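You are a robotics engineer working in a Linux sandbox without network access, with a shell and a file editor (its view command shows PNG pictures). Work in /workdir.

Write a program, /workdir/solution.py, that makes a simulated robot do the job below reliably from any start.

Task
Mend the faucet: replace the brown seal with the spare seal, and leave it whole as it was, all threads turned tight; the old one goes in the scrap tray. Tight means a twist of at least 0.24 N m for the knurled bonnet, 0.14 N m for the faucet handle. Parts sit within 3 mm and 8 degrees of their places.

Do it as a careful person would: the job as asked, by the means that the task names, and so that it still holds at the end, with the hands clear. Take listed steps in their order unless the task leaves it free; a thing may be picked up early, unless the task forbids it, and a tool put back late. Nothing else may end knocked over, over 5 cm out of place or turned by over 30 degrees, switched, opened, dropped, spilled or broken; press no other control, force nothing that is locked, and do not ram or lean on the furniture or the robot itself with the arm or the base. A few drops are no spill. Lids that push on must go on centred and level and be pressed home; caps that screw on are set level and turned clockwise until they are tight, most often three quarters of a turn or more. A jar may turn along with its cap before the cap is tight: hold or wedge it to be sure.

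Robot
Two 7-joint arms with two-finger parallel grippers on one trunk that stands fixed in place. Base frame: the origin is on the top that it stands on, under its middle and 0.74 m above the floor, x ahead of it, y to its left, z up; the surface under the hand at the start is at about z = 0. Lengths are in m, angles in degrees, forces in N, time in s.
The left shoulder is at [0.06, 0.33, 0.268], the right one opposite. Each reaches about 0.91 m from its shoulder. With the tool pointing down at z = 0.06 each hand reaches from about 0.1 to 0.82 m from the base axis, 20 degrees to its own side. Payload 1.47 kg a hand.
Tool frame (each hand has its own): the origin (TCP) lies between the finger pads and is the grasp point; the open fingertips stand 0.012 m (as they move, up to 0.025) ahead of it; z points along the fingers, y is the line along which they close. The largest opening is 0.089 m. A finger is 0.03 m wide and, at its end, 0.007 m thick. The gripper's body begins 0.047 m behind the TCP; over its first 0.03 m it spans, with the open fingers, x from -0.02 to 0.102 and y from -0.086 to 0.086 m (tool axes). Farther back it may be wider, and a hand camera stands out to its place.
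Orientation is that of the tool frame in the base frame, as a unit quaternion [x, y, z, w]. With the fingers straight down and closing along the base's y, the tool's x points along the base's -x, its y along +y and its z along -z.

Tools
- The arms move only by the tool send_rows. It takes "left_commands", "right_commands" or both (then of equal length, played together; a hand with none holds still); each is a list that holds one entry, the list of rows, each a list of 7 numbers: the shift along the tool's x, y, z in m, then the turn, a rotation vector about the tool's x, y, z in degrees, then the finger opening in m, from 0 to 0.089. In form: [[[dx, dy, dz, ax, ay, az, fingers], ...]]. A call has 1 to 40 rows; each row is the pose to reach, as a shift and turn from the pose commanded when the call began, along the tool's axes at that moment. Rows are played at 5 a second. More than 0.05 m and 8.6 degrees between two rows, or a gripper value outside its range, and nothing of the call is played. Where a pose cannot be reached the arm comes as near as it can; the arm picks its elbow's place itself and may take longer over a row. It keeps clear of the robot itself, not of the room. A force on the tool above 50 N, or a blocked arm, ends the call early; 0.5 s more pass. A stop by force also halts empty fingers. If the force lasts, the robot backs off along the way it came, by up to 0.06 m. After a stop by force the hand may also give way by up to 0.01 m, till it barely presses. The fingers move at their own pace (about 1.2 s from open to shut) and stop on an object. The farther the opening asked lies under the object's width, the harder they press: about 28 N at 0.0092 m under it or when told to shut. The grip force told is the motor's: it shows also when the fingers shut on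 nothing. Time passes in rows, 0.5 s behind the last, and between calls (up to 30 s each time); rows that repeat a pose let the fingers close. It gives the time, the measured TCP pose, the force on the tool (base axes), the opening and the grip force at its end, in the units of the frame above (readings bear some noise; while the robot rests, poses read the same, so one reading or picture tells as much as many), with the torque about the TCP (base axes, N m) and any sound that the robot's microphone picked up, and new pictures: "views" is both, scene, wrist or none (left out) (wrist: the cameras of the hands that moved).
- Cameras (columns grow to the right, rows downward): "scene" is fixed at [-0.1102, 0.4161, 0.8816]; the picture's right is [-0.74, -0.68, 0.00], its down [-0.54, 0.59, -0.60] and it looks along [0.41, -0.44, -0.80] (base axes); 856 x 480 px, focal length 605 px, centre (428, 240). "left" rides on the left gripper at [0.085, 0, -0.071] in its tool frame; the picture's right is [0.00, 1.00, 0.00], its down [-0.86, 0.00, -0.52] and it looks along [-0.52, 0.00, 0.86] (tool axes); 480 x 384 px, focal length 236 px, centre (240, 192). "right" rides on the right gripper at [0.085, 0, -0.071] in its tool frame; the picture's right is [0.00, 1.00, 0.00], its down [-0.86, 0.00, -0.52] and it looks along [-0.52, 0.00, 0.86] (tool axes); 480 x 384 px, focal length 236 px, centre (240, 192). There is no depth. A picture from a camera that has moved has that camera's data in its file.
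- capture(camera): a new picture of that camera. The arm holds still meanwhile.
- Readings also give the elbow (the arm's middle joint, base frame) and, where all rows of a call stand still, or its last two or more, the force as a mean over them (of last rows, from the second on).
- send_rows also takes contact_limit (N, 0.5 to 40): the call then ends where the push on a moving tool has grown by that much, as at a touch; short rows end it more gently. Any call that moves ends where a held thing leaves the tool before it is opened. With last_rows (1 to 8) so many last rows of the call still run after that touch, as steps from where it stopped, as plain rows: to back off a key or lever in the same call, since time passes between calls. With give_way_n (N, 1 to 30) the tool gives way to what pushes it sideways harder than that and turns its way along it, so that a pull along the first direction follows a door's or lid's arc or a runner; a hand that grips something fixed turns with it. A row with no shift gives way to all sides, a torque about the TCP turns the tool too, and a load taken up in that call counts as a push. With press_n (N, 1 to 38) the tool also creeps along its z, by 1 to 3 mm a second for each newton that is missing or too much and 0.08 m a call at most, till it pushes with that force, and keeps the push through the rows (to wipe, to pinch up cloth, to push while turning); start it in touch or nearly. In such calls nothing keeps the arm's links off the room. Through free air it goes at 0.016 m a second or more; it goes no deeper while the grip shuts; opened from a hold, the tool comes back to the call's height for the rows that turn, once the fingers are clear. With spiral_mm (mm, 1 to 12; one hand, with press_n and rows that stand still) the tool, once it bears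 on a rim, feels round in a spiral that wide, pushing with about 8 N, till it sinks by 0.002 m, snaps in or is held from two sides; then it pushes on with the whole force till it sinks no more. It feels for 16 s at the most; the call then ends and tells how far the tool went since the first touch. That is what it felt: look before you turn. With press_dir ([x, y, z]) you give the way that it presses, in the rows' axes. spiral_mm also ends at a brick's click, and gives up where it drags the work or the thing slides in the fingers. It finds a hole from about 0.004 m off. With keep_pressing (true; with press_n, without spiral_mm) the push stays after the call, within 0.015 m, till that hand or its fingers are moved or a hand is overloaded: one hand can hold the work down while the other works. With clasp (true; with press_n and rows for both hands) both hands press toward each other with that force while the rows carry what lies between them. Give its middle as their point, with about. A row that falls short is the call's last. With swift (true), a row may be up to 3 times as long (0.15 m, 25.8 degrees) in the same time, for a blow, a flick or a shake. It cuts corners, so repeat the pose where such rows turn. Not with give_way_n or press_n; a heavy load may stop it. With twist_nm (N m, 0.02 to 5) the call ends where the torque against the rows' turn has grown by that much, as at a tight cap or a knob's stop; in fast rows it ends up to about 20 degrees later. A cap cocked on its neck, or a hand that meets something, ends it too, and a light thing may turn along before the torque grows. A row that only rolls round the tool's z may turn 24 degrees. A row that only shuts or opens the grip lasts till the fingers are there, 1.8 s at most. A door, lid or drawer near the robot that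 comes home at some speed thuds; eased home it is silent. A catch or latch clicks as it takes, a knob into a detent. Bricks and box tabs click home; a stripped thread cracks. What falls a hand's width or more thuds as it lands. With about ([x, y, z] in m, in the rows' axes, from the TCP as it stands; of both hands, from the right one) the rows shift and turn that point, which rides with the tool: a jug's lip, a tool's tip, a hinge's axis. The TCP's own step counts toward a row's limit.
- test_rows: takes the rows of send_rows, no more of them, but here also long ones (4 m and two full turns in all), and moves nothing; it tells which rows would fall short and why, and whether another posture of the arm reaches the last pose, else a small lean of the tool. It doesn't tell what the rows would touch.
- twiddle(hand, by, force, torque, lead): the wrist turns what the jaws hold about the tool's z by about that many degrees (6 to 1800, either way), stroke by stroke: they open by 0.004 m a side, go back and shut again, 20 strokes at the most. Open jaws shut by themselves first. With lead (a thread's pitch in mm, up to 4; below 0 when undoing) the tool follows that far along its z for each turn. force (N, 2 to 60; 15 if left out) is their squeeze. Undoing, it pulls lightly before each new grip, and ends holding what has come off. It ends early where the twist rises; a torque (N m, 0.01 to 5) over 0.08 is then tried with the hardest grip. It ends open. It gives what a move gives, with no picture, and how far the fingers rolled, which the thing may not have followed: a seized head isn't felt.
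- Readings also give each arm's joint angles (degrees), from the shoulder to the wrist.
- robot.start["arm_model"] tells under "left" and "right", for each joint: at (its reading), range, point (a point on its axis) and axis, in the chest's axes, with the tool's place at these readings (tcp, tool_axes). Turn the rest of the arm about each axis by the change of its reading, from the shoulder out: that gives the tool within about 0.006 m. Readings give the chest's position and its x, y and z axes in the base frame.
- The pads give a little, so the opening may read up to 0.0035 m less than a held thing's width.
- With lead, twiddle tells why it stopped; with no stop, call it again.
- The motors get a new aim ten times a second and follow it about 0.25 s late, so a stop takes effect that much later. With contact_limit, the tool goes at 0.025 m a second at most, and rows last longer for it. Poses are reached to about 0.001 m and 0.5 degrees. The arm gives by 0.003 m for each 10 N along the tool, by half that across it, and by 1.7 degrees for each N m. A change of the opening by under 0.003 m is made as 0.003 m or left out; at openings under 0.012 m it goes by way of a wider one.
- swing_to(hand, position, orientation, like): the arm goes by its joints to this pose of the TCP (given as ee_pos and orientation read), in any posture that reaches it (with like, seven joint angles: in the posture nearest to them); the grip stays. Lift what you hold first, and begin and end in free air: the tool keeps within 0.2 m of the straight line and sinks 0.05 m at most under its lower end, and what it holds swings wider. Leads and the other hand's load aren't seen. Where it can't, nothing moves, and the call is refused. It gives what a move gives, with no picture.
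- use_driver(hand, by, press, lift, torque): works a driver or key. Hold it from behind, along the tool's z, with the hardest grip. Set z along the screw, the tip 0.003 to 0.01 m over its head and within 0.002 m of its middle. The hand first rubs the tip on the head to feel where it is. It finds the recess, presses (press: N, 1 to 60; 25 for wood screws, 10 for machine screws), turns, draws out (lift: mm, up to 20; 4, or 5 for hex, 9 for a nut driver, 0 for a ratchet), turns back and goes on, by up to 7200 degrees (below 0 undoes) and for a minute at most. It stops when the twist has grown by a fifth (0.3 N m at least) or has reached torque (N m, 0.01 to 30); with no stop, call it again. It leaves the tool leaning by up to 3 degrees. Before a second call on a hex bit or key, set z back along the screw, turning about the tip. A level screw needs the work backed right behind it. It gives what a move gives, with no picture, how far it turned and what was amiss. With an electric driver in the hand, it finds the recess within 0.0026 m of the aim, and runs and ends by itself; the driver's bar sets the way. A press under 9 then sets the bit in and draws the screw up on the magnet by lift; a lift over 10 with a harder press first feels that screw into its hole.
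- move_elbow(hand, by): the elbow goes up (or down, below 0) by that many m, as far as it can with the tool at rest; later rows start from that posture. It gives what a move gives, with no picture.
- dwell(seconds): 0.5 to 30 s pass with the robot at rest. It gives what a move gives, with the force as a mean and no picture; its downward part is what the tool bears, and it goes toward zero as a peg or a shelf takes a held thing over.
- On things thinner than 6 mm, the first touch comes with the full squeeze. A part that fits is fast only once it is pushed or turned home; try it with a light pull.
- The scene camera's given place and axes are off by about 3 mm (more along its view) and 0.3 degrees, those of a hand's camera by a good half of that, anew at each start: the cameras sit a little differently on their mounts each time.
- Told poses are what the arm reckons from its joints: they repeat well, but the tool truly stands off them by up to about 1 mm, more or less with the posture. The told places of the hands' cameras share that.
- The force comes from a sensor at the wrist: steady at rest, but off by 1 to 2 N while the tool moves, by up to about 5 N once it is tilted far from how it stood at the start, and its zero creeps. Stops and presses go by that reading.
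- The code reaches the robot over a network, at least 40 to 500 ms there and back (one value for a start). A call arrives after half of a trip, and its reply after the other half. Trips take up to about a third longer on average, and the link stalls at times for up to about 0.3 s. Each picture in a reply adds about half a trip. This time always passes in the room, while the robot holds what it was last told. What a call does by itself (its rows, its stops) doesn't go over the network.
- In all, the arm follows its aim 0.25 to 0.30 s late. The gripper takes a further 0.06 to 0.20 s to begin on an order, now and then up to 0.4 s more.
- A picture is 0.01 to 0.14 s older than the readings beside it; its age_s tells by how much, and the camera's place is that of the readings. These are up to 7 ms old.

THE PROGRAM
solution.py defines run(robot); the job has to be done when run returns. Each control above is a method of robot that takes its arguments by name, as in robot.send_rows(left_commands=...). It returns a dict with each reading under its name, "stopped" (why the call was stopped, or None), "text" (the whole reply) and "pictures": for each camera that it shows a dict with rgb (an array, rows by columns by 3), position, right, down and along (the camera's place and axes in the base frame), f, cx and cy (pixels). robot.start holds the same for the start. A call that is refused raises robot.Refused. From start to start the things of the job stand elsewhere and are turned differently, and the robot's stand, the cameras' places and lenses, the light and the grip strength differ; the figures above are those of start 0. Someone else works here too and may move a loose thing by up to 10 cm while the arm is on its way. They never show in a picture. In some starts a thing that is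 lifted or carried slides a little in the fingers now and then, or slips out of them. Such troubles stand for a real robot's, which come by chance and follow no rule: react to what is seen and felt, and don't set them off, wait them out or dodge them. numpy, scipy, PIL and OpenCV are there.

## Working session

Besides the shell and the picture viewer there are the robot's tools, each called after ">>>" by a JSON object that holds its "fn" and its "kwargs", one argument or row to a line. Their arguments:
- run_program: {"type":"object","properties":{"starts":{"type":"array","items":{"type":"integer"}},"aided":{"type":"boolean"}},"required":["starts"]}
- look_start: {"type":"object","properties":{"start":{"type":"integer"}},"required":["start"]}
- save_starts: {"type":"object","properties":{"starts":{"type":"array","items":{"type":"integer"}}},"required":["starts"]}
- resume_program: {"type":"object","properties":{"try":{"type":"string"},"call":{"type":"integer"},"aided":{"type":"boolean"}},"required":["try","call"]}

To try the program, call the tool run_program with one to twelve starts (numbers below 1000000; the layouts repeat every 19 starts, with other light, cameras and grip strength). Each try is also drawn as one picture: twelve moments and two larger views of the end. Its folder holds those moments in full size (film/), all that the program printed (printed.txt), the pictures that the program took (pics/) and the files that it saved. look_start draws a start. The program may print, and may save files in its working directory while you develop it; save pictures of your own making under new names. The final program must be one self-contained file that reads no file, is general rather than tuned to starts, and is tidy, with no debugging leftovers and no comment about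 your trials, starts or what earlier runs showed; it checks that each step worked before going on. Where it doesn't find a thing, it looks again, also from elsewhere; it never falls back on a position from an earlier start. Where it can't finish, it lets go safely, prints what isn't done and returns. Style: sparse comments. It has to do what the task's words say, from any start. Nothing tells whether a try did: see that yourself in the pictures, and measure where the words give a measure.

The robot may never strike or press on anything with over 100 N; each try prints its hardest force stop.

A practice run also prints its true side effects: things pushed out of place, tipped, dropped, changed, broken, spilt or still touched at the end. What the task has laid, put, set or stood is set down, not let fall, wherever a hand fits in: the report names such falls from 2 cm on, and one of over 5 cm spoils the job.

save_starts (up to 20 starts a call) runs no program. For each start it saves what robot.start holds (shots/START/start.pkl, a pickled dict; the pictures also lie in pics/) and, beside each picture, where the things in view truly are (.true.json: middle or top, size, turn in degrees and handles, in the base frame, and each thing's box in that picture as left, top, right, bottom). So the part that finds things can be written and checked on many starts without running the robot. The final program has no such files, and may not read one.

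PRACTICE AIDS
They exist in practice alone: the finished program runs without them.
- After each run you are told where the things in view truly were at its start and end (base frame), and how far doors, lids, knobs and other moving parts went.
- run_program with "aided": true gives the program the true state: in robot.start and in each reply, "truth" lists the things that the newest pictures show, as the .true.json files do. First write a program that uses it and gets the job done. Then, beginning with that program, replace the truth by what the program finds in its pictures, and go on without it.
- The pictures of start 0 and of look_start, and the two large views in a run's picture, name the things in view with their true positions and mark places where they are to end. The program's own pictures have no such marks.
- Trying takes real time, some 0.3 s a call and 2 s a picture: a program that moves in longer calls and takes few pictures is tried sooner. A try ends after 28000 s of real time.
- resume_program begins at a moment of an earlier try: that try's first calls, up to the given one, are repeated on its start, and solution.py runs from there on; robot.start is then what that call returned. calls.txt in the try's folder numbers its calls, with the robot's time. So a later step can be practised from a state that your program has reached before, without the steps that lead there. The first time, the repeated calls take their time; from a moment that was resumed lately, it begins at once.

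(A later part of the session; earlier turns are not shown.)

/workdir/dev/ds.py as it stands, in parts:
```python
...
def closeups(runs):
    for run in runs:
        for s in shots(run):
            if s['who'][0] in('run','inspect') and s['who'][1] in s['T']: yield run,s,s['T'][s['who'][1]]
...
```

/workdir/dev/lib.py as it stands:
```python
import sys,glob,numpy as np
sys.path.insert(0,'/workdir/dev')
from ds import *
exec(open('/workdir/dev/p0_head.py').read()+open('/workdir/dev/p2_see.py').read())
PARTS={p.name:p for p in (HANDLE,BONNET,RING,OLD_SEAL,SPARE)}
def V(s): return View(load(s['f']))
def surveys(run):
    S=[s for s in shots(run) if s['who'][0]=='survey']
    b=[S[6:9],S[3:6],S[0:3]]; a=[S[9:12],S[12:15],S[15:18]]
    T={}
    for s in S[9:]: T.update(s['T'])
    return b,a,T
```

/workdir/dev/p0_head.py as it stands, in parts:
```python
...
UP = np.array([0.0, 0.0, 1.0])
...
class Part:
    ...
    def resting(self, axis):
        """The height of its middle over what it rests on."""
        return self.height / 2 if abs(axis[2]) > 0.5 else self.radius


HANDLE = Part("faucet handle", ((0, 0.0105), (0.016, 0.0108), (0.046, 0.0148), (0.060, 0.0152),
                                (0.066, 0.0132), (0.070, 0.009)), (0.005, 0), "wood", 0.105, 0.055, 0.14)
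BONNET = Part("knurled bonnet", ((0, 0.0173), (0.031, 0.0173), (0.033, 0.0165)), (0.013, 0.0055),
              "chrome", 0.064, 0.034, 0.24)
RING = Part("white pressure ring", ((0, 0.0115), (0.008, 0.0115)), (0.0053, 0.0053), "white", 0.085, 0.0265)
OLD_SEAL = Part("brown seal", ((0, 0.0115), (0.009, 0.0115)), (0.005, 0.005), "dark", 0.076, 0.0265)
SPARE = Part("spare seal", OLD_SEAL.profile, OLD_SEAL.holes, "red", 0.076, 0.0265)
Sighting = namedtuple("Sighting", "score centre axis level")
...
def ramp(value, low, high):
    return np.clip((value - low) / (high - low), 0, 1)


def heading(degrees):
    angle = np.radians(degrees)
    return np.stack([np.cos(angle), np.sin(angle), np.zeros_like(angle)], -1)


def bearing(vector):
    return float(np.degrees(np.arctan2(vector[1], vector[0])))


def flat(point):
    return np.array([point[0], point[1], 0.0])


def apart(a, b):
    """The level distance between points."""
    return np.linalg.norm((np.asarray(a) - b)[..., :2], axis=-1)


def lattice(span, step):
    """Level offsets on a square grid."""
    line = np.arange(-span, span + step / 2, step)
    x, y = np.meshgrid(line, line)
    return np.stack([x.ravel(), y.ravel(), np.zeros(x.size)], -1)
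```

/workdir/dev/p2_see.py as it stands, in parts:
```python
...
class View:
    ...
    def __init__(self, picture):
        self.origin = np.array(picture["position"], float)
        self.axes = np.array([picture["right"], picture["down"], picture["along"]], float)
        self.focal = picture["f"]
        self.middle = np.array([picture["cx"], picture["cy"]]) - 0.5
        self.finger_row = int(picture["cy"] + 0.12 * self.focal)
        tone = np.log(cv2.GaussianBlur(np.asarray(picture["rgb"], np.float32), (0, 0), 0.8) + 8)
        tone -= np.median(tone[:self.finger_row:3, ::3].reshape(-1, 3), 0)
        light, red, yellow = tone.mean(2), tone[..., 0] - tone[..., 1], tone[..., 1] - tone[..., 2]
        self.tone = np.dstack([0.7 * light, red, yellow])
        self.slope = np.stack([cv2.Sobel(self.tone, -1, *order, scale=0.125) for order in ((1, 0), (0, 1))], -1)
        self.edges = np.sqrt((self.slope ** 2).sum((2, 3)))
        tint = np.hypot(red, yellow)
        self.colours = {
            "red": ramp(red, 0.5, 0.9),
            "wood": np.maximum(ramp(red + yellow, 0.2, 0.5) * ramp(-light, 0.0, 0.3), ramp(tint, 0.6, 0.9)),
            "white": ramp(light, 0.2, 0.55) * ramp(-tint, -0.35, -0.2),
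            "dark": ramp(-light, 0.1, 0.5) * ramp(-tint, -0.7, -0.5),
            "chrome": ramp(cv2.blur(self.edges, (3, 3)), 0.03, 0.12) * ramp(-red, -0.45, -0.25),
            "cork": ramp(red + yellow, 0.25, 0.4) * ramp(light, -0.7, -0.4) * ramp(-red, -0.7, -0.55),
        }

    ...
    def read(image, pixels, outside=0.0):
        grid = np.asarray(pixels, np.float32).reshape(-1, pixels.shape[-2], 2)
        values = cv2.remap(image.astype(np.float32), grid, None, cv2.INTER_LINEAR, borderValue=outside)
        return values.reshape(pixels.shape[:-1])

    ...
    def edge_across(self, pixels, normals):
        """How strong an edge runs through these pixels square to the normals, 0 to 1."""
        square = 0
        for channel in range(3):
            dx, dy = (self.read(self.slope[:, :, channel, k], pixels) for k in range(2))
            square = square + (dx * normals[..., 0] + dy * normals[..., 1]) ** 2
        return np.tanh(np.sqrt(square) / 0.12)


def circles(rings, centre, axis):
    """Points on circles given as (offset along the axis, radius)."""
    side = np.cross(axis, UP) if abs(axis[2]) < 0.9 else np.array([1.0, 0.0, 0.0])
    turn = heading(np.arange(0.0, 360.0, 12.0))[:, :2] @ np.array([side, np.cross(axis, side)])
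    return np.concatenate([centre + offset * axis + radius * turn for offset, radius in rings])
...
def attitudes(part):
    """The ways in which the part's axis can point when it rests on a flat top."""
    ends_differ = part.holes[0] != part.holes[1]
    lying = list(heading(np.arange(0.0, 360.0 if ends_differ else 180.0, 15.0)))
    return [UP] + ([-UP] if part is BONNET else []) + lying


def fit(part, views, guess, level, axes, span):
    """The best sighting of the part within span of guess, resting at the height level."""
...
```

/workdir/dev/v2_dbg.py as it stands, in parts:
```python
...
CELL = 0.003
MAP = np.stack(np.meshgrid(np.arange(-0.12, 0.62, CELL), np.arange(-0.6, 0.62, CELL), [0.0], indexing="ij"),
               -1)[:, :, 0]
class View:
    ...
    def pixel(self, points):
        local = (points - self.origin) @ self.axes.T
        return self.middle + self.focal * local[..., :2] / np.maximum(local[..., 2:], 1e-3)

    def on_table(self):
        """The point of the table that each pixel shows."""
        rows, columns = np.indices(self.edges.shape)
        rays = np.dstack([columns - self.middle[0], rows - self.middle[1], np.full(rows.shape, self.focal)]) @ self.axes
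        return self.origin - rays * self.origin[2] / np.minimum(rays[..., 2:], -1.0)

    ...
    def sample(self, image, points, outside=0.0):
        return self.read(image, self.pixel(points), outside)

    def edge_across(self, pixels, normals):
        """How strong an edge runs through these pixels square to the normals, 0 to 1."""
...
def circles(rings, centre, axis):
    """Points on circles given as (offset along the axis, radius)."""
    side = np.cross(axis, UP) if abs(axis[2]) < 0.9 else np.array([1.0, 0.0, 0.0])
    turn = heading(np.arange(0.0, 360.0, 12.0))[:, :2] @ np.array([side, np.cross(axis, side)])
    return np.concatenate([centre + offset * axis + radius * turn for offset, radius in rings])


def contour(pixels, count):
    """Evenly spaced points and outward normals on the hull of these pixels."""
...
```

View /workdir/pics/chg.png

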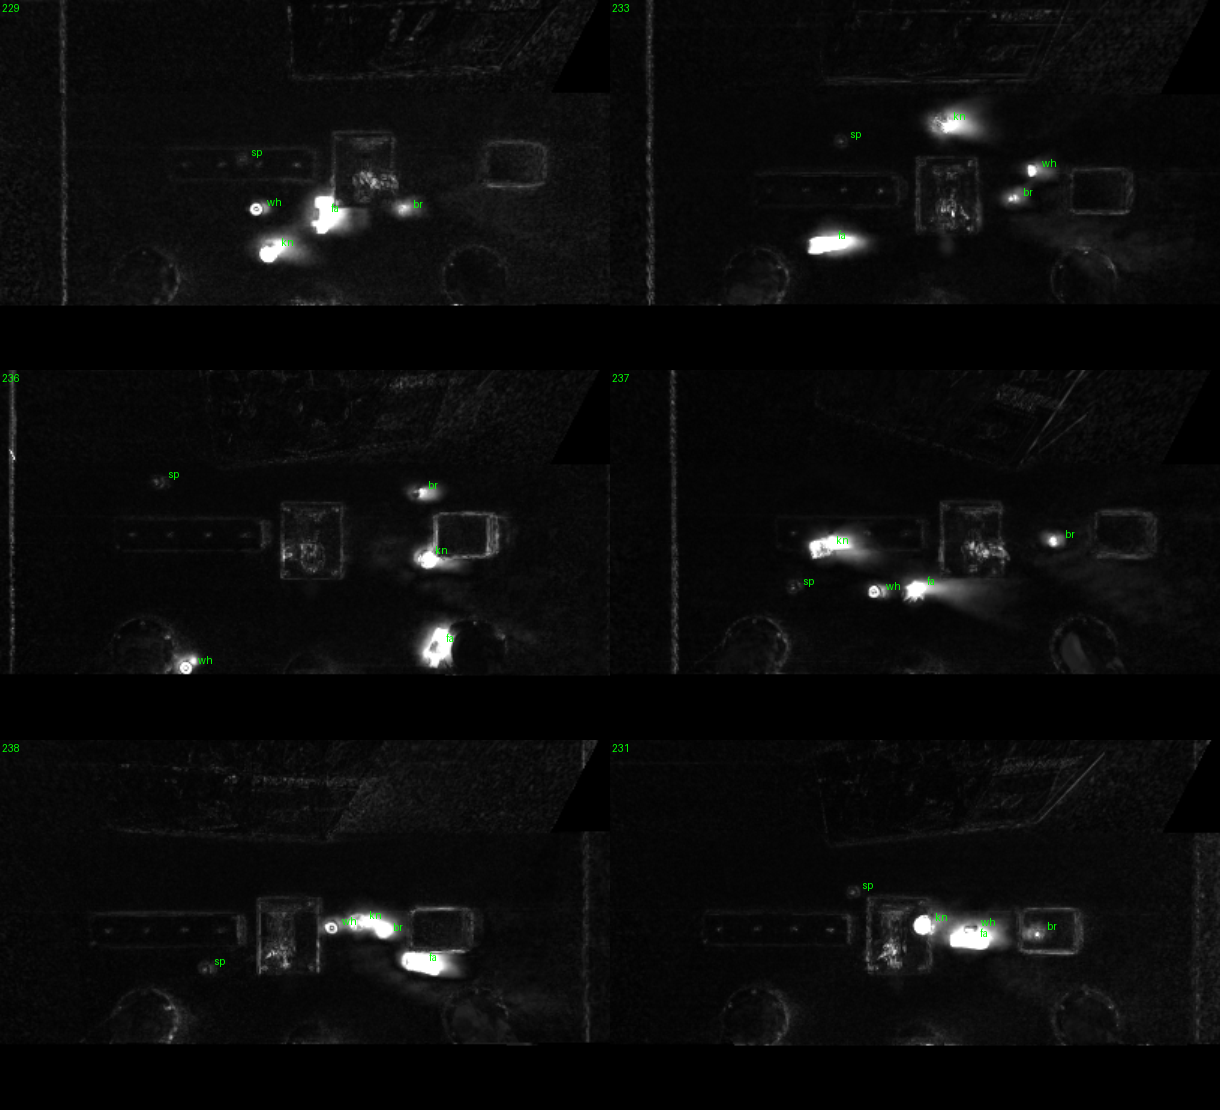

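```bash
cd /workdir; cp dev/p2_see.py dev/p2_see_v2.py; python3 - <<'E'
s=open('dev/p2_see.py').read()
def sub(a,b):
    global s
    assert s.count(a)==1,(a,s.count(a)); s=s.replace(a,b)
sub('''        tint = np.hypot(red, yellow)
''','''        dx, dy = self.slope[..., 0], self.slope[..., 1]
        grain = 2.5 * np.median(self.edges[:self.finger_row:3, ::3])
        self.grain = [(part.sum(2) / (self.edges ** 2 + grain ** 2)) for part in (dx * dx - dy * dy, 2 * dx * dy)]
        tint = np.hypot(red, yellow)
''')
sub('''        return np.tanh(np.sqrt(square) / 0.12)
''','''        return np.tanh(np.sqrt(square) / 0.12)

    def alignment(self, pixels, normals):
        """How well even faint edges at these pixels lie square to the normals, -1 to 1."""
        x, y = normals[..., 0], normals[..., 1]
        return self.read(self.grain[0], pixels) * (x * x - y * y) + self.read(self.grain[1], pixels) * 2 * x * y
''')
open('dev/p2_see.py','w').write(s)
E
cat > dev/t4.py <<'E'
from lib import *
import itertools,pickle
def groups(pats):
    G={}
    for run,s,t in closeups(sorted(sum((glob.glob(p) for p in pats),[]))):
        k=(run,t['name'],tuple(t['centre']),t['tilt']); G.setdefault(k,(t,[]))[1].append(s)
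    return [(k[0],PARTS[k[1]],t,ss[:3]) for k,(t,ss) in G.items() if t['centre'][2]<.036 and (t['tilt']<8 or t['tilt']>80)]
def state(t): return 'up' if t['tilt']<45 else 'inv' if t['tilt']>135 else 'lie'
def said(part,o): return 'up' if o.axis[2]>.5 else 'inv' if o.axis[2]<-.5 else 'lie'
if __name__=='__main__':
  for run,part,t,ss in sorted(groups(['runs/036*']),key=lambda g:g[1].name):
    views=[V(s) for s in ss]; c=np.array(t['centre']); lv=max(0,round(c[2]-part.resting(UP if state(t)!='lie' else heading(0.)),3))
    lv=lv if lv>.002 else 0
    o=fit(part,views,np.array(ss[0]['who'][2]),lv,attitudes(part),.025)
    singles=[fit(part,[v],np.array(ss[0]['who'][2]),lv,attitudes(part),.025) for v in views]
    print(run[-3:],part.name[:6],state(t),t['yaw'],lv,'|',said(part,o),f'{bearing(o.axis):.0f} {o.score:.2f} e{apart(o.centre,c)*1e3:.1f} |',' '.join(f'{said(part,q)} {q.score:.2f} e{apart(q.centre,c)*1e3:.1f}' for q in singles))
E
python3 dev/t4.py
```

```text
228 brown  up -90.0 0.004 | up 0 0.48 e2.4 | up 0.79 e2.8 up 0.63 e6.9 lie 0.39 e9.4
229 brown  lie 168.0 0 | lie 75 0.36 e2.3 | lie 0.49 e21.0 lie 0.53 e7.8 lie 0.36 e11.1
231 brown  up -90.0 0.004 | lie 0 0.41 e34.0 | up 0.70 e4.5 lie 0.51 e31.8 lie 0.49 e35.7
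233 brown  lie -24.0 0 | lie 66 0.44 e1.3 | lie 0.52 e4.2 lie 0.59 e1.3 lie 0.31 e2.6
235 brown  up -91.0 0.004 | up 0 0.51 e0.1 | lie 0.66 e26.4 up 0.54 e2.0 up 0.67 e2.3
236 brown  lie -45.0 0 | lie 96 0.46 e4.4 | lie 0.61 e4.5 lie 0.65 e0.7 lie 0.45 e10.6
237 brown  up 75.0 0 | up 0 0.46 e1.7 | up 0.50 e2.4 up 0.60 e1.1 lie 0.38 e5.5
238 brown  inv 101.0 0 | up 0 0.41 e1.2 | lie 0.47 e35.0 up 0.50 e0.6 lie 0.36 e8.1
239 brown  up -90.0 0.004 | up 0 0.50 e1.3 | up 0.80 e1.6 lie 0.52 e6.2 lie 0.36 e6.3
228 faucet lie -63.0 0 | lie 30 0.49 e2.3 | lie 0.65 e2.9 lie 0.57 e3.9 lie 0.80 e2.1
229 faucet lie -94.0 0 | lie 177 0.61 e1.8 | lie 0.67 e2.6 lie 0.67 e1.4 lie 0.72 e2.1
230 faucet lie -131.0 0 | lie -45 0.72 e1.3 | lie 0.80 e1.9 lie 0.66 e1.2 lie 0.79 e1.9
231 faucet lie -45.0 0 | lie -90 0.76 e0.5 | lie 0.88 e1.5 lie 0.82 e2.5 lie 0.90 e1.5
233 faucet lie -75.0 0 | lie 99 0.69 e1.8 | lie 0.80 e1.1 lie 0.85 e2.6 lie 0.80 e2.2
235 faucet up 85.0 0 | up 0 0.73 e1.4 | up 0.75 e1.5 up 0.69 e0.4 up 0.83 e2.1
237 faucet up -86.0 0 | up 0 0.65 e0.7 | up 0.79 e2.7 up 0.75 e3.9 up 0.88 e2.0
238 faucet lie -20.0 0 | lie 69 0.85 e2.2 | lie 0.85 e2.2
239 faucet lie 161.0 0 | lie 75 0.77 e1.1 | lie 0.82 e1.3 lie 0.82 e1.6 lie 0.85 e2.1
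228 knurle up 93.0 0 | up 0 0.56 e1.5 | up 0.86 e2.4 up 0.75 e4.0 up 0.86 e2.8
229 knurle inv 83.0 0 | inv -180 0.51 e3.4 | inv 0.64 e2.2 inv 0.67 e3.1 inv 0.67 e3.8
231 knurle up 92.0 0.006 | up 0 0.71 e1.4 | up 0.87 e0.1 up 0.89 e2.8 up 0.76 e2.6
233 knurle lie -27.0 0 | lie -114 0.51 e1.4 | lie 0.56 e1.9 lie 0.64 e2.9 lie 0.46 e5.4
235 knurle lie 27.0 0 | lie -63 0.61 e2.1 | lie 0.70 e1.8 lie 0.55 e0.2 lie 0.76 e3.8
236 knurle up 171.0 0 | up 0 0.81 e0.4 | up 0.81 e0.6 up 0.84 e0.4 up 0.81 e0.5
237 knurle lie -78.0 0.01 | lie -165 0.58 e2.3 | lie 0.74 e3.8 lie 0.74 e4.8 lie 0.75 e1.4
238 knurle up 93.0 0 | up 0 0.74 e1.0 | up 0.89 e1.1 up 0.79 e0.5 up 0.81 e2.6
239 knurle up 92.0 0 | up 0 0.53 e2.4 | up 0.66 e4.0 up 0.55 e3.3 up 0.79 e1.1
229 white  up -91.0 0 | up 0 0.67 e0.3 | up 0.95 e2.8 up 0.96 e3.2 up 0.97 e2.3
231 white  lie -84.0 0 | lie 3 0.70 e1.0 | lie 0.65 e1.1 lie 0.74 e2.8 lie 0.87 e1.9
233 white  lie -172.0 0 | lie 99 0.74 e0.8 | lie 0.91 e1.1 lie 0.66 e1.5 lie 0.95 e2.1
235 white  lie -173.0 0 | lie 99 0.69 e0.7 | lie 0.78 e1.2 lie 0.61 e0.7 lie 0.78 e1.1
236 white  inv -119.0 0 | up 0 0.56 e0.3 | up 0.56 e0.3
237 white  up -77.0 0 | lie 135 0.64 e1.4 | up 0.93 e4.0 up 0.95 e5.1 up 0.97 e1.6
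238 white  up -107.0 0 | up 0 0.54 e0.8 | up 0.56 e0.7 up 0.58 e1.2 up 0.59 e1.7
```

```bash
cd /workdir; cat > dev/exp.py <<'E'
def likeness(view, part, centre, axis, offsets):
    """Scores the part's edges, colour and hole against the picture, for each offset from centre."""
    shifts = (view.pixel(centre + offsets) - view.pixel(centre))[:, None]
    sight = view.origin - centre
    facing = sight @ axis / np.linalg.norm(sight)
    margin = max(1.5, 0.003 * view.focal / np.linalg.norm(sight))

    def trace(rings, image):
        points, normals = contour(view.pixel(circles([(h - part.height / 2, r) for h, r in rings], centre, axis)), 40)
        inside, outside = (view.read(image, points + shifts + sign * margin * normals).mean(1) for sign in (-1, 1))
        edge = 0.75 * view.alignment(points + shifts, normals) + 0.25 * view.edge_across(points + shifts, normals)
        return edge.mean(1), inside - outside

    end = part.profile[-int(facing > 0)]
    hole = (end[0], part.holes[int(facing > 0)])
    outline, colour = trace(part.profile, view.colours[part.colour])
    rim = trace([end], view.edges)[0]
    seen = ramp(abs(facing), 0.15, 0.6)
    terms = [(1.0, outline)]
    if part is not HANDLE:
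        edge, dark = trace([hole], -view.tone[..., 0])
        terms += [(0.6 * seen, rim), (0.5 * seen, edge), (0.4 * seen, np.tanh(dark / 0.3))]
    if part is BONNET and abs(axis[2]) > 0.5:
        # Its side then mirrors the table.
        terms[:2] = [(0.3, outline), (1.0, rim)]
    elif part is BONNET:
        # The knurl runs along the axis.
        along = view.pixel(centre + 0.01 * axis) - view.pixel(centre)
        crown = view.pixel(centre + lattice(0.009, 0.003) + UP * (part.radius - 0.001)) + shifts
        terms += [(0.7, -view.alignment(crown, along / np.linalg.norm(along)).mean(1)), (0.7, colour)]
    else:
        terms += [(0.3 if part is OLD_SEAL else 1.0, colour)]
    return sum(weight * value for weight, value in terms) / sum(weight for weight, _ in terms)

def fit(part, views, guess, level, axes, span):
    offsets = lattice(span, 0.0015)
    side = int(np.sqrt(len(offsets)))
    def rough(axis):
        centre = flat(guess) + UP * (level + part.resting(axis))
        scores = np.mean([ndimage.maximum_filter(likeness(view, part, centre, axis, offsets).reshape(side, side), 3 if len(views)>1 else 1) for view in views], 0)
        return Sighting(scores.max(), centre + offsets[scores.argmax()], axis, level)
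    def fine(centre, axis):
        near = lattice(0.0024, 0.0003)
        scores = np.array([likeness(view, part, centre, axis, near) for view in views])
        return Sighting(scores.max(1).mean(), centre + near[scores.argmax(1)].mean(0), axis, level)
    turns = Rotation.from_euler("z", [0, -3, 3, -6, 6], degrees=True)
    global ALL
    ALL = [fine(s.centre, axis) for s in sorted(map(rough, axes), key=lambda s: -s.score)[:6]
           for axis in (turns.apply(s.axis) if abs(s.axis[2]) < 0.5 else [s.axis])]
    return max(ALL, key=lambda s: s.score)
E
cat > dev/t5.py <<'E'
import lib,time,json
from t4 import *
exec(open('dev/exp.py').read())
from scipy.spatial.transform import Rotation as R
def tool(v): return np.array([[-.86,0,-.52],[0,1,0],[-.52,0,.86]]).T@v.axes[[1,0,2]]   # rows = tool axes in base
G=groups(sys.argv[2:] or ['runs/036*']); B={}
def level(part,t):
    lv=t['centre'][2]-part.resting(UP if state(t)!='lie' else heading(0.)); return round(lv,3) if lv>.002 else 0
for run,part,t,ss in G:
    for s in ss:
        v=V(s); ax=attitudes(part) if state(t)=='lie' else [UP if state(t)=='up' or part is not BONNET else -UP]
        o=fit(part,[v],np.array(t['centre']),level(part,t),ax,.0045)
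        B.setdefault((run,s['side']),[]).append(tool(v)@flat(o.centre-t['centre']))
B={k:np.median(v,0) for k,v in B.items()}
for run,part,t,ss in sorted(G,key=lambda g:g[1].name):
    if sys.argv[1] not in part.name: continue
    views=[V(s) for s in ss]; c=np.array(t['centre']); lv=level(part,t)
    for v,s in zip(views,ss): v.origin=v.origin-tool(v).T@B[run,s['side']]
    t0=time.time(); o=fit(part,views,np.array(ss[0]['who'][2]),lv,attitudes(part),.025); dt=time.time()-t0
    rival=max([q.score for q in ALL if (q.axis@o.axis if part.tight else abs(q.axis@o.axis))<.7 or apart(q.centre,o.centre)>.008] or [0])
    singles=[fit(part,[v],np.array(ss[0]['who'][2]),lv,attitudes(part),.025) for v in views]
    negs=[fit(part,views,p,0,attitudes(part),.02).score for p in [c+.06*heading(a) for a in (0.,90.,180.,270.)]]
    print(run[-3:],part.name[:6],state(t),lv,'|',said(part,o),f'{bearing(o.axis):.0f} {o.score:.2f} r{rival:.2f} e{apart(o.centre,c)*1e3:.1f} |',' '.join(f'{said(part,q)} {q.score:.2f} e{apart(q.centre,c)*1e3:.0f}' for q in singles),'| neg',np.round(negs,2))
E
for p in brown bonnet ring handle; do python3 dev/t5.py $p > /tmp/o_$p & done; wait; cat /tmp/o_{brown,bonnet,ring,handle}; nproc
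```

```text
228 brown  up 0.004 | up 0 0.78 r0.51 e1.1 | up 0.82 e1 up 0.82 e2 up 0.71 e1 | neg [0.32 0.34 0.39 0.36]
229 brown  lie 0 | lie 78 0.47 r0.26 e1.2 | lie 0.46 e1 lie 0.61 e2 lie 0.38 e3 | neg [0.3  0.33 0.07 0.05]
231 brown  up 0.004 | up 0 0.76 r0.44 e1.1 | up 0.80 e0 up 0.77 e2 up 0.71 e2 | neg [0.32 0.28 0.31 0.27]
233 brown  lie 0 | lie 66 0.56 r0.33 e1.4 | lie 0.57 e1 lie 0.70 e2 lie 0.41 e1 | neg [0.23 0.33 0.06 0.11]
235 brown  up 0.004 | up 0 0.75 r0.46 e1.3 | up 0.72 e1 up 0.73 e2 up 0.78 e1 | neg [0.31 0.35 0.28 0.22]
236 brown  lie 0 | lie 45 0.54 r0.34 e1.2 | lie 0.58 e1 lie 0.70 e1 lie 0.36 e1 | neg [0.11 0.06 0.25 0.09]
237 brown  up 0 | up 0 0.65 r0.41 e1.1 | up 0.66 e1 up 0.78 e1 up 0.51 e1 | neg [0.15 0.08 0.05 0.24]
238 brown  inv 0 | up 0 0.62 r0.37 e1.0 | up 0.62 e0 up 0.68 e2 up 0.55 e1 | neg [0.21 0.3  0.05 0.35]
239 brown  up 0.004 | up 0 0.72 r0.45 e0.9 | up 0.71 e0 up 0.76 e1 up 0.70 e2 | neg [0.32 0.31 0.36 0.29]
228 knurle up 0 | up 0 0.81 r0.43 e0.9 | up 0.86 e1 up 0.74 e1 up 0.84 e1 | neg [0.1  0.29 0.06 0.15]
229 knurle inv 0 | inv -180 0.78 r0.53 e1.0 | inv 0.78 e1 inv 0.78 e2 inv 0.79 e1 | neg [0.24 0.07 0.1  0.06]
231 knurle up 0.006 | up 0 0.81 r0.49 e1.5 | up 0.87 e2 up 0.85 e1 up 0.72 e2 | neg [0.14 0.39 0.18 0.24]
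233 knurle lie 0 | lie 63 0.59 r0.54 e0.2 | lie 0.59 e0 lie 0.66 e0 lie 0.54 e0 | neg [0.17 0.05 0.18 0.07]
235 knurle lie 0 | lie -66 0.64 r0.61 e1.3 | lie 0.68 e1 lie 0.54 e1 lie 0.72 e3 | neg [0.09 0.24 0.06 0.3 ]
236 knurle up 0 | up 0 0.79 r0.45 e0.4 | up 0.81 e0 up 0.80 e0 up 0.76 e0 | neg [0.18 0.06 0.05 0.24]
237 knurle lie 0.01 | lie 15 0.70 r0.69 e1.4 | lie 0.67 e1 lie 0.73 e1 lie 0.71 e2 | neg [0.16 0.29 0.06 0.2 ]
238 knurle up 0 | up 0 0.80 r0.40 e0.8 | up 0.86 e0 up 0.71 e1 up 0.83 e2 | neg [0.05 0.31 0.05 0.27]
239 knurle up 0 | up 0 0.70 r0.48 e1.2 | up 0.72 e1 up 0.63 e2 up 0.74 e0 | neg [0.06 0.16 0.25 0.25]
229 white  up 0 | up 0 0.95 r0.56 e0.6 | up 0.94 e0 up 0.96 e1 up 0.95 e1 | neg [0.19 0.05 0.19 0.06]
231 white  lie 0 | lie 6 0.71 r0.00 e1.2 | lie 0.61 e1 lie 0.68 e1 lie 0.83 e2 | neg [0.11 0.24 0.16 0.12]
233 white  lie 0 | lie 99 0.78 r0.00 e0.5 | lie 0.90 e1 lie 0.57 e1 lie 0.87 e1 | neg [0.06 0.14 0.08 0.31]
235 white  lie 0 | lie 99 0.64 r0.31 e0.2 | lie 0.71 e0 lie 0.51 e1 lie 0.71 e1 | neg [0.17 0.16 0.17 0.45]
236 white  inv 0 | up 0 0.67 r0.52 e0.5 | up 0.67 e1 | neg [0.21 0.28 0.06 0.15]
237 white  up 0 | up 0 0.94 r0.59 e1.7 | up 0.92 e1 up 0.95 e1 up 0.95 e3 | neg [0.12 0.06 0.07 0.27]
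238 white  up 0 | up 0 0.65 r0.33 e0.7 | up 0.64 e1 up 0.66 e1 up 0.65 e1 | neg [0.2  0.12 0.26 0.24]
228 faucet lie 0 | lie 30 0.67 r0.49 e1.2 | lie 0.68 e1 lie 0.56 e1 lie 0.84 e2 | neg [0.23 0.14 0.16 0.18]
229 faucet lie 0 | lie 177 0.63 r0.54 e0.9 | lie 0.65 e0 lie 0.62 e2 lie 0.68 e0 | neg [0.24 0.09 0.18 0.21]
230 faucet lie 0 | lie -45 0.74 r0.55 e0.7 | lie 0.79 e0 lie 0.63 e2 lie 0.81 e0 | neg [0.26 0.21 0.19 0.21]
231 faucet lie 0 | lie -90 0.85 r0.60 e1.0 | lie 0.87 e1 lie 0.81 e1 lie 0.89 e1 | neg [0.14 0.3  0.06 0.31]
233 faucet lie 0 | lie 96 0.82 r0.58 e1.1 | lie 0.79 e1 lie 0.89 e2 lie 0.82 e1 | neg [0.19 0.28 0.07 0.29]
235 faucet up 0 | up 0 0.76 r0.34 e0.7 | up 0.74 e1 up 0.68 e1 up 0.88 e1 | neg [0.14 0.23 0.08 0.29]
237 faucet up 0 | up 0 0.81 r0.29 e0.9 | up 0.80 e1 up 0.71 e0 up 0.91 e2 | neg [0.29 0.17 0.05 0.22]
238 faucet lie 0 | lie 72 0.86 r0.55 e1.4 | lie 0.86 e1 | neg [0.24 0.19 0.13 0.34]
239 faucet lie 0 | lie 75 0.84 r0.60 e1.4 | lie 0.84 e2 lie 0.81 e1 lie 0.88 e2 | neg [0.15 0.25 0.08 0.29]
2
```

```bash
cd /workdir; cat > dev/t6.py <<'E'
exec(open('dev/t5.py').read().split("for run,part,t,ss in sorted")[0])
from PIL import Image,ImageDraw
tiles=[]
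for run,part,t,ss in G:
    if part is not BONNET or state(t)!='lie': continue
    views=[V(s) for s in ss]; c=np.array(t['centre']); lv=level(part,t)
    for v,s in zip(views,ss): v.origin=v.origin-tool(v).T@B[run,s['side']]
    o=fit(part,views,c,lv,attitudes(part),.01)
    for v,s in zip(views,ss):
        u=np.round(v.pixel(o.centre)).astype(int); im=Image.open(s['f']).convert('RGB').crop((u[0]-35,u[1]-35,u[0]+35,u[1]+35)).resize((280,280),Image.LANCZOS); D=ImageDraw.Draw(im)
        for p in (v.pixel(circles([(.0165,.0055)],o.centre,o.axis))-u+35.5)*4: D.ellipse([*(p-1),*(p+1)],fill=(0,255,0))
        sc=[likeness(v,part,o.centre,a,lattice(.002,.0004)).max() for a in (o.axis,-o.axis)]
        sight=v.origin-o.centre; D.text((2,2),f"{run[-3:]} {sc[0]:.2f} {sc[1]:.2f} f{sight@o.axis/np.linalg.norm(sight):.2f}",fill=(255,255,0)); tiles.append(im)
M=Image.new('RGB',(280*3,280*((len(tiles)+2)//3)))
for k,im in enumerate(tiles): M.paste(im,(k%3*280,k//3*280))
M.save('pics/lie.png')
E
python3 dev/t6.py x
```

```text
(no output)
```

View /workdir/pics/lie.png

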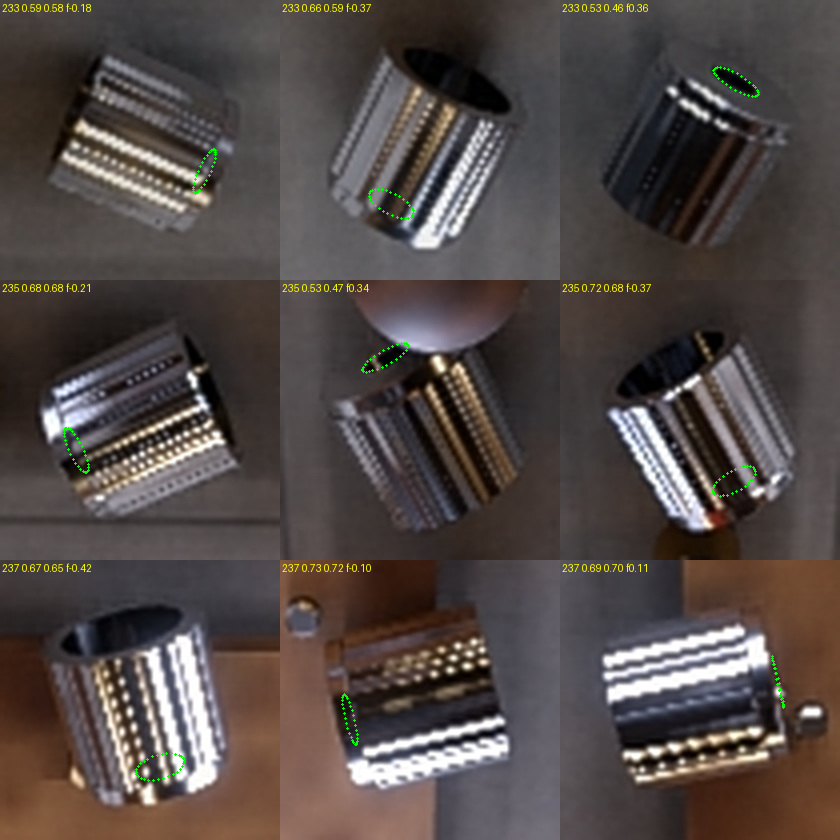

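```bash
cd /workdir; cat > dev/t7.py <<'E'
exec(open('dev/t5.py').read().split("for run,part,t,ss in sorted")[0].replace("G=groups(sys.argv[2:] or ['runs/036*'])","G=[g for g in groups(['runs/036*','runs/035*']) if g[1] in (RING,OLD_SEAL)]"))
for run,part,t,ss in sorted(G,key=lambda g:g[1].name):
    out=[]
    for s in ss:
        v=V(s); ax=attitudes(part) if state(t)=='lie' else [UP]
        o=fit(part,[v],np.array(t['centre']),level(part,t),ax,.0045)
        P=circles([(part.height/2,.008)],o.centre,UP) if state(t)!='lie' else o.centre+UP*part.radius+lattice(.002,.002)
        out.append(np.round([np.median(v.sample(v.tone[...,k],P)) for k in range(3)],2))
    print(run[-3:],part.name[:5],state(t),*out)
E
python3 dev/t7.py | cut -c1-100
cat > dev/exp2.py <<'E'
def changes(view, earlier):
    """How much each pixel differs from an earlier view from the same place; edges may shift by a pixel."""
    grid = earlier.pixel(view.on_table()).astype(np.float32)
    old = cv2.remap(earlier.tone, grid, None, cv2.INTER_LINEAR, borderMode=cv2.BORDER_REPLICATE)
    low, high = cv2.erode(old, None), cv2.dilate(old, None)
    return np.linalg.norm(view.tone - np.clip(view.tone, low, high), axis=2)

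def likely_places(part, views, before):
    evidence = []
    for view, earlier in zip(views, before):
        image = view.colours["red"].copy() if part is SPARE else np.tanh(changes(view, earlier) / 0.3)
        image[view.finger_row:] = np.nan
        evidence.append(view.sample(image, MAP + UP * min(part.height / 2, part.radius), np.nan))
    evidence = np.ma.median(np.ma.masked_invalid(evidence), 0).filled(0)
    narrow, wide = (ndimage.gaussian_filter(evidence, k * part.radius / CELL, mode="constant") for k in (0.6, 1.6))
    blobs = narrow - wide
    tops = (blobs == ndimage.maximum_filter(blobs, 9)) & (blobs > 0.005)
    o=np.argsort(-blobs[tops]); return MAP[tops][o],blobs[tops][o]
E
cat > dev/t8.py <<'E'
from lib import *
exec(open('dev/exp2.py').read())
for run in sorted(glob.glob('runs/036*')):
    b,a,T=surveys(run); b=[V(s) for s in sum(b,[])]; a=[V(s) for s in sum(a,[])]; out=''
    for n,part in PARTS.items():
        if n not in T or T[n]['centre'][2]>.04: continue
        P,S=likely_places(part,b if part is SPARE else a,b)
        keep=[all(apart(p,np.array(t['centre']))>(.045 if m=='faucet handle' else .025) for m,t in T.items() if m in PARTS and m!=n and t['centre'][2]<.04 and part is not SPARE) for p in P]
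        P,S=P[keep],S[keep]; d=apart(P,np.array(T[n]['centre'])); hit=np.nonzero(d<.022)[0]
        out+=f" | {n[:5]} "+(f"#{hit[0]} {S[hit[0]]:.2f} e{d[hit[0]]*1e3:.0f}" if len(hit) else "MISS")+f" n{S[d>.022][:1].round(2)}"
    print(run[-3:],out)
E
python3 dev/t8.py
```

```text
228 brown up [-0.2   0.09  0.08] [-0.14  0.07  0.06] [-0.13  0.08  0.07]
229 brown lie [-0.22  0.07  0.05] [-0.23  0.05  0.04] [-0.17  0.06  0.04]
231 brown up [-0.19  0.08  0.07] [-0.22  0.1   0.09] [-0.19  0.09  0.08]
233 brown lie [-0.26  0.12  0.1 ] [-0.24  0.11  0.08] [-0.3   0.1   0.08]
235 brown up [-0.38  0.17  0.16] [-0.4   0.2   0.18] [-0.43  0.19  0.17]
236 brown lie [-0.19  0.09  0.08] [-0.18  0.11  0.09] [-0.21  0.11  0.1 ]
237 brown up [-0.29  0.12  0.11] [-0.26  0.1   0.08] [-0.23  0.11  0.1 ]
238 brown inv [-0.35  0.12  0.1 ] [-0.31  0.12  0.1 ] [-0.38  0.12  0.1 ]
239 brown up [-0.21  0.09  0.1 ] [-0.2   0.09  0.06] [-0.19  0.09  0.06]
t58 white up [ 0.53 -0.03 -0.01] [ 0.52 -0.03 -0.01]
t61 white up [ 0.54 -0.05 -0.02] [ 0.55 -0.05 -0.01]
t62 white up [ 0.48 -0.06 -0.03] [ 0.48 -0.06 -0.03]
t64 white up [ 0.52 -0.04 -0.01] [ 0.52 -0.04 -0.01]
t65 white up [ 0.51 -0.04 -0.01] [ 0.51 -0.04 -0.01]
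t68 white up [ 0.49 -0.06 -0.06] [ 0.49 -0.06 -0.06]
t69 white up [ 0.55 -0.09 -0.04] [ 0.54 -0.09 -0.05]
t70 white up [ 0.51 -0.09 -0.06] [ 0.51 -0.09 -0.05]
t71 white up [ 0.54 -0.13 -0.09] [ 0.54 -0.13 -0.09]
t73 white up [ 0.48 -0.07 -0.05] [ 0.48 -0.07 -0.05]
t74 white up [ 0.45 -0.05 -0.03] [ 0.45 -0.05 -0.02]
229 white up [ 0.53 -0.03 -0.  ] [ 0.53 -0.04 -0.03] [ 0.51 -0.04 -0.05]
231 white lie [ 0.56 -0.02 -0.01] [ 0.53 -0.04 -0.02] [ 0.45 -0.    0.  ]
233 white lie [ 0.55 -0.03 -0.01] [ 0.52 -0.05 -0.03] [ 0.52 -0.04 -0.02]
235 white lie [0.32 0.04 0.06] [0.34 0.01 0.03] [0.3  0.04 0.04]
236 white inv [ 0.16 -0.01 -0.01]
237 white up [ 0.49 -0.03  0.  ] [ 0.52 -0.04 -0.05] [ 0.52 -0.05 -0.02]
238 white up [0.05 0.06 0.07] [0.06 0.04 0.06] [0.05 0.04 0.05]
228  | fauce #1 0.38 e18 n[0.38] | knurl #1 0.37 e1 n[0.39] | white #0 0.35 e3 n[0.33] | brown #1 0.30 e3 n[0.33] | spare #0 0.41 e6 n[]
229  | fauce #1 0.34 e20 n[0.36] | knurl #0 0.45 e4 n[0.09] | white #0 0.41 e3 n[0.09] | brown #0 0.36 e6 n[0.09] | spare #0 0.55 e2 n[]
230  | fauce #2 0.32 e20 n[0.39] | spare #0 0.44 e2 n[0.01]
231  | fauce #1 0.35 e20 n[0.35] | knurl #0 0.48 e2 n[0.1] | white MISS n[0.09] | brown #0 0.28 e1 n[0.09] | spare #0 0.53 e1 n[]
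232  | spare #0 0.56 e2 n[]
233  | fauce #0 0.44 e16 n[0.38] | knurl #0 0.37 e19 n[0.07] | white #0 0.42 e5 n[0.08] | brown #0 0.34 e5 n[0.08] | spare #0 0.52 e3 n[]
234 
235  | fauce #0 0.33 e3 n[0.13] | knurl MISS n[0.28] | white #0 0.28 e1 n[0.12] | brown #0 0.45 e2 n[0.12] | spare #0 0.53 e3 n[0.01]
236  | fauce #1 0.35 e21 n[0.39] | knurl #0 0.48 e6 n[0.1] | white #0 0.39 e5 n[0.1] | brown #0 0.38 e17 n[0.1] | spare #0 0.48 e2 n[]
237  | fauce #0 0.45 e4 n[0.37] | knurl #1 0.38 e9 n[0.39] | white #0 0.39 e1 n[0.13] | brown #0 0.41 e2 n[0.12] | spare #0 0.49 e2 n[]
238  | fauce #0 0.43 e11 n[0.4] | knurl MISS n[0.11] | white #0 0.35 e1 n[0.08] | brown #0 0.34 e11 n[0.09] | spare #0 0.53 e2 n[]
239  | fauce #1 0.37 e16 n[0.38] | knurl MISS n[0.09] | white MISS n[0.2] | brown #0 0.30 e6 n[0.2] | spare #0 0.57 e2 n[]
```

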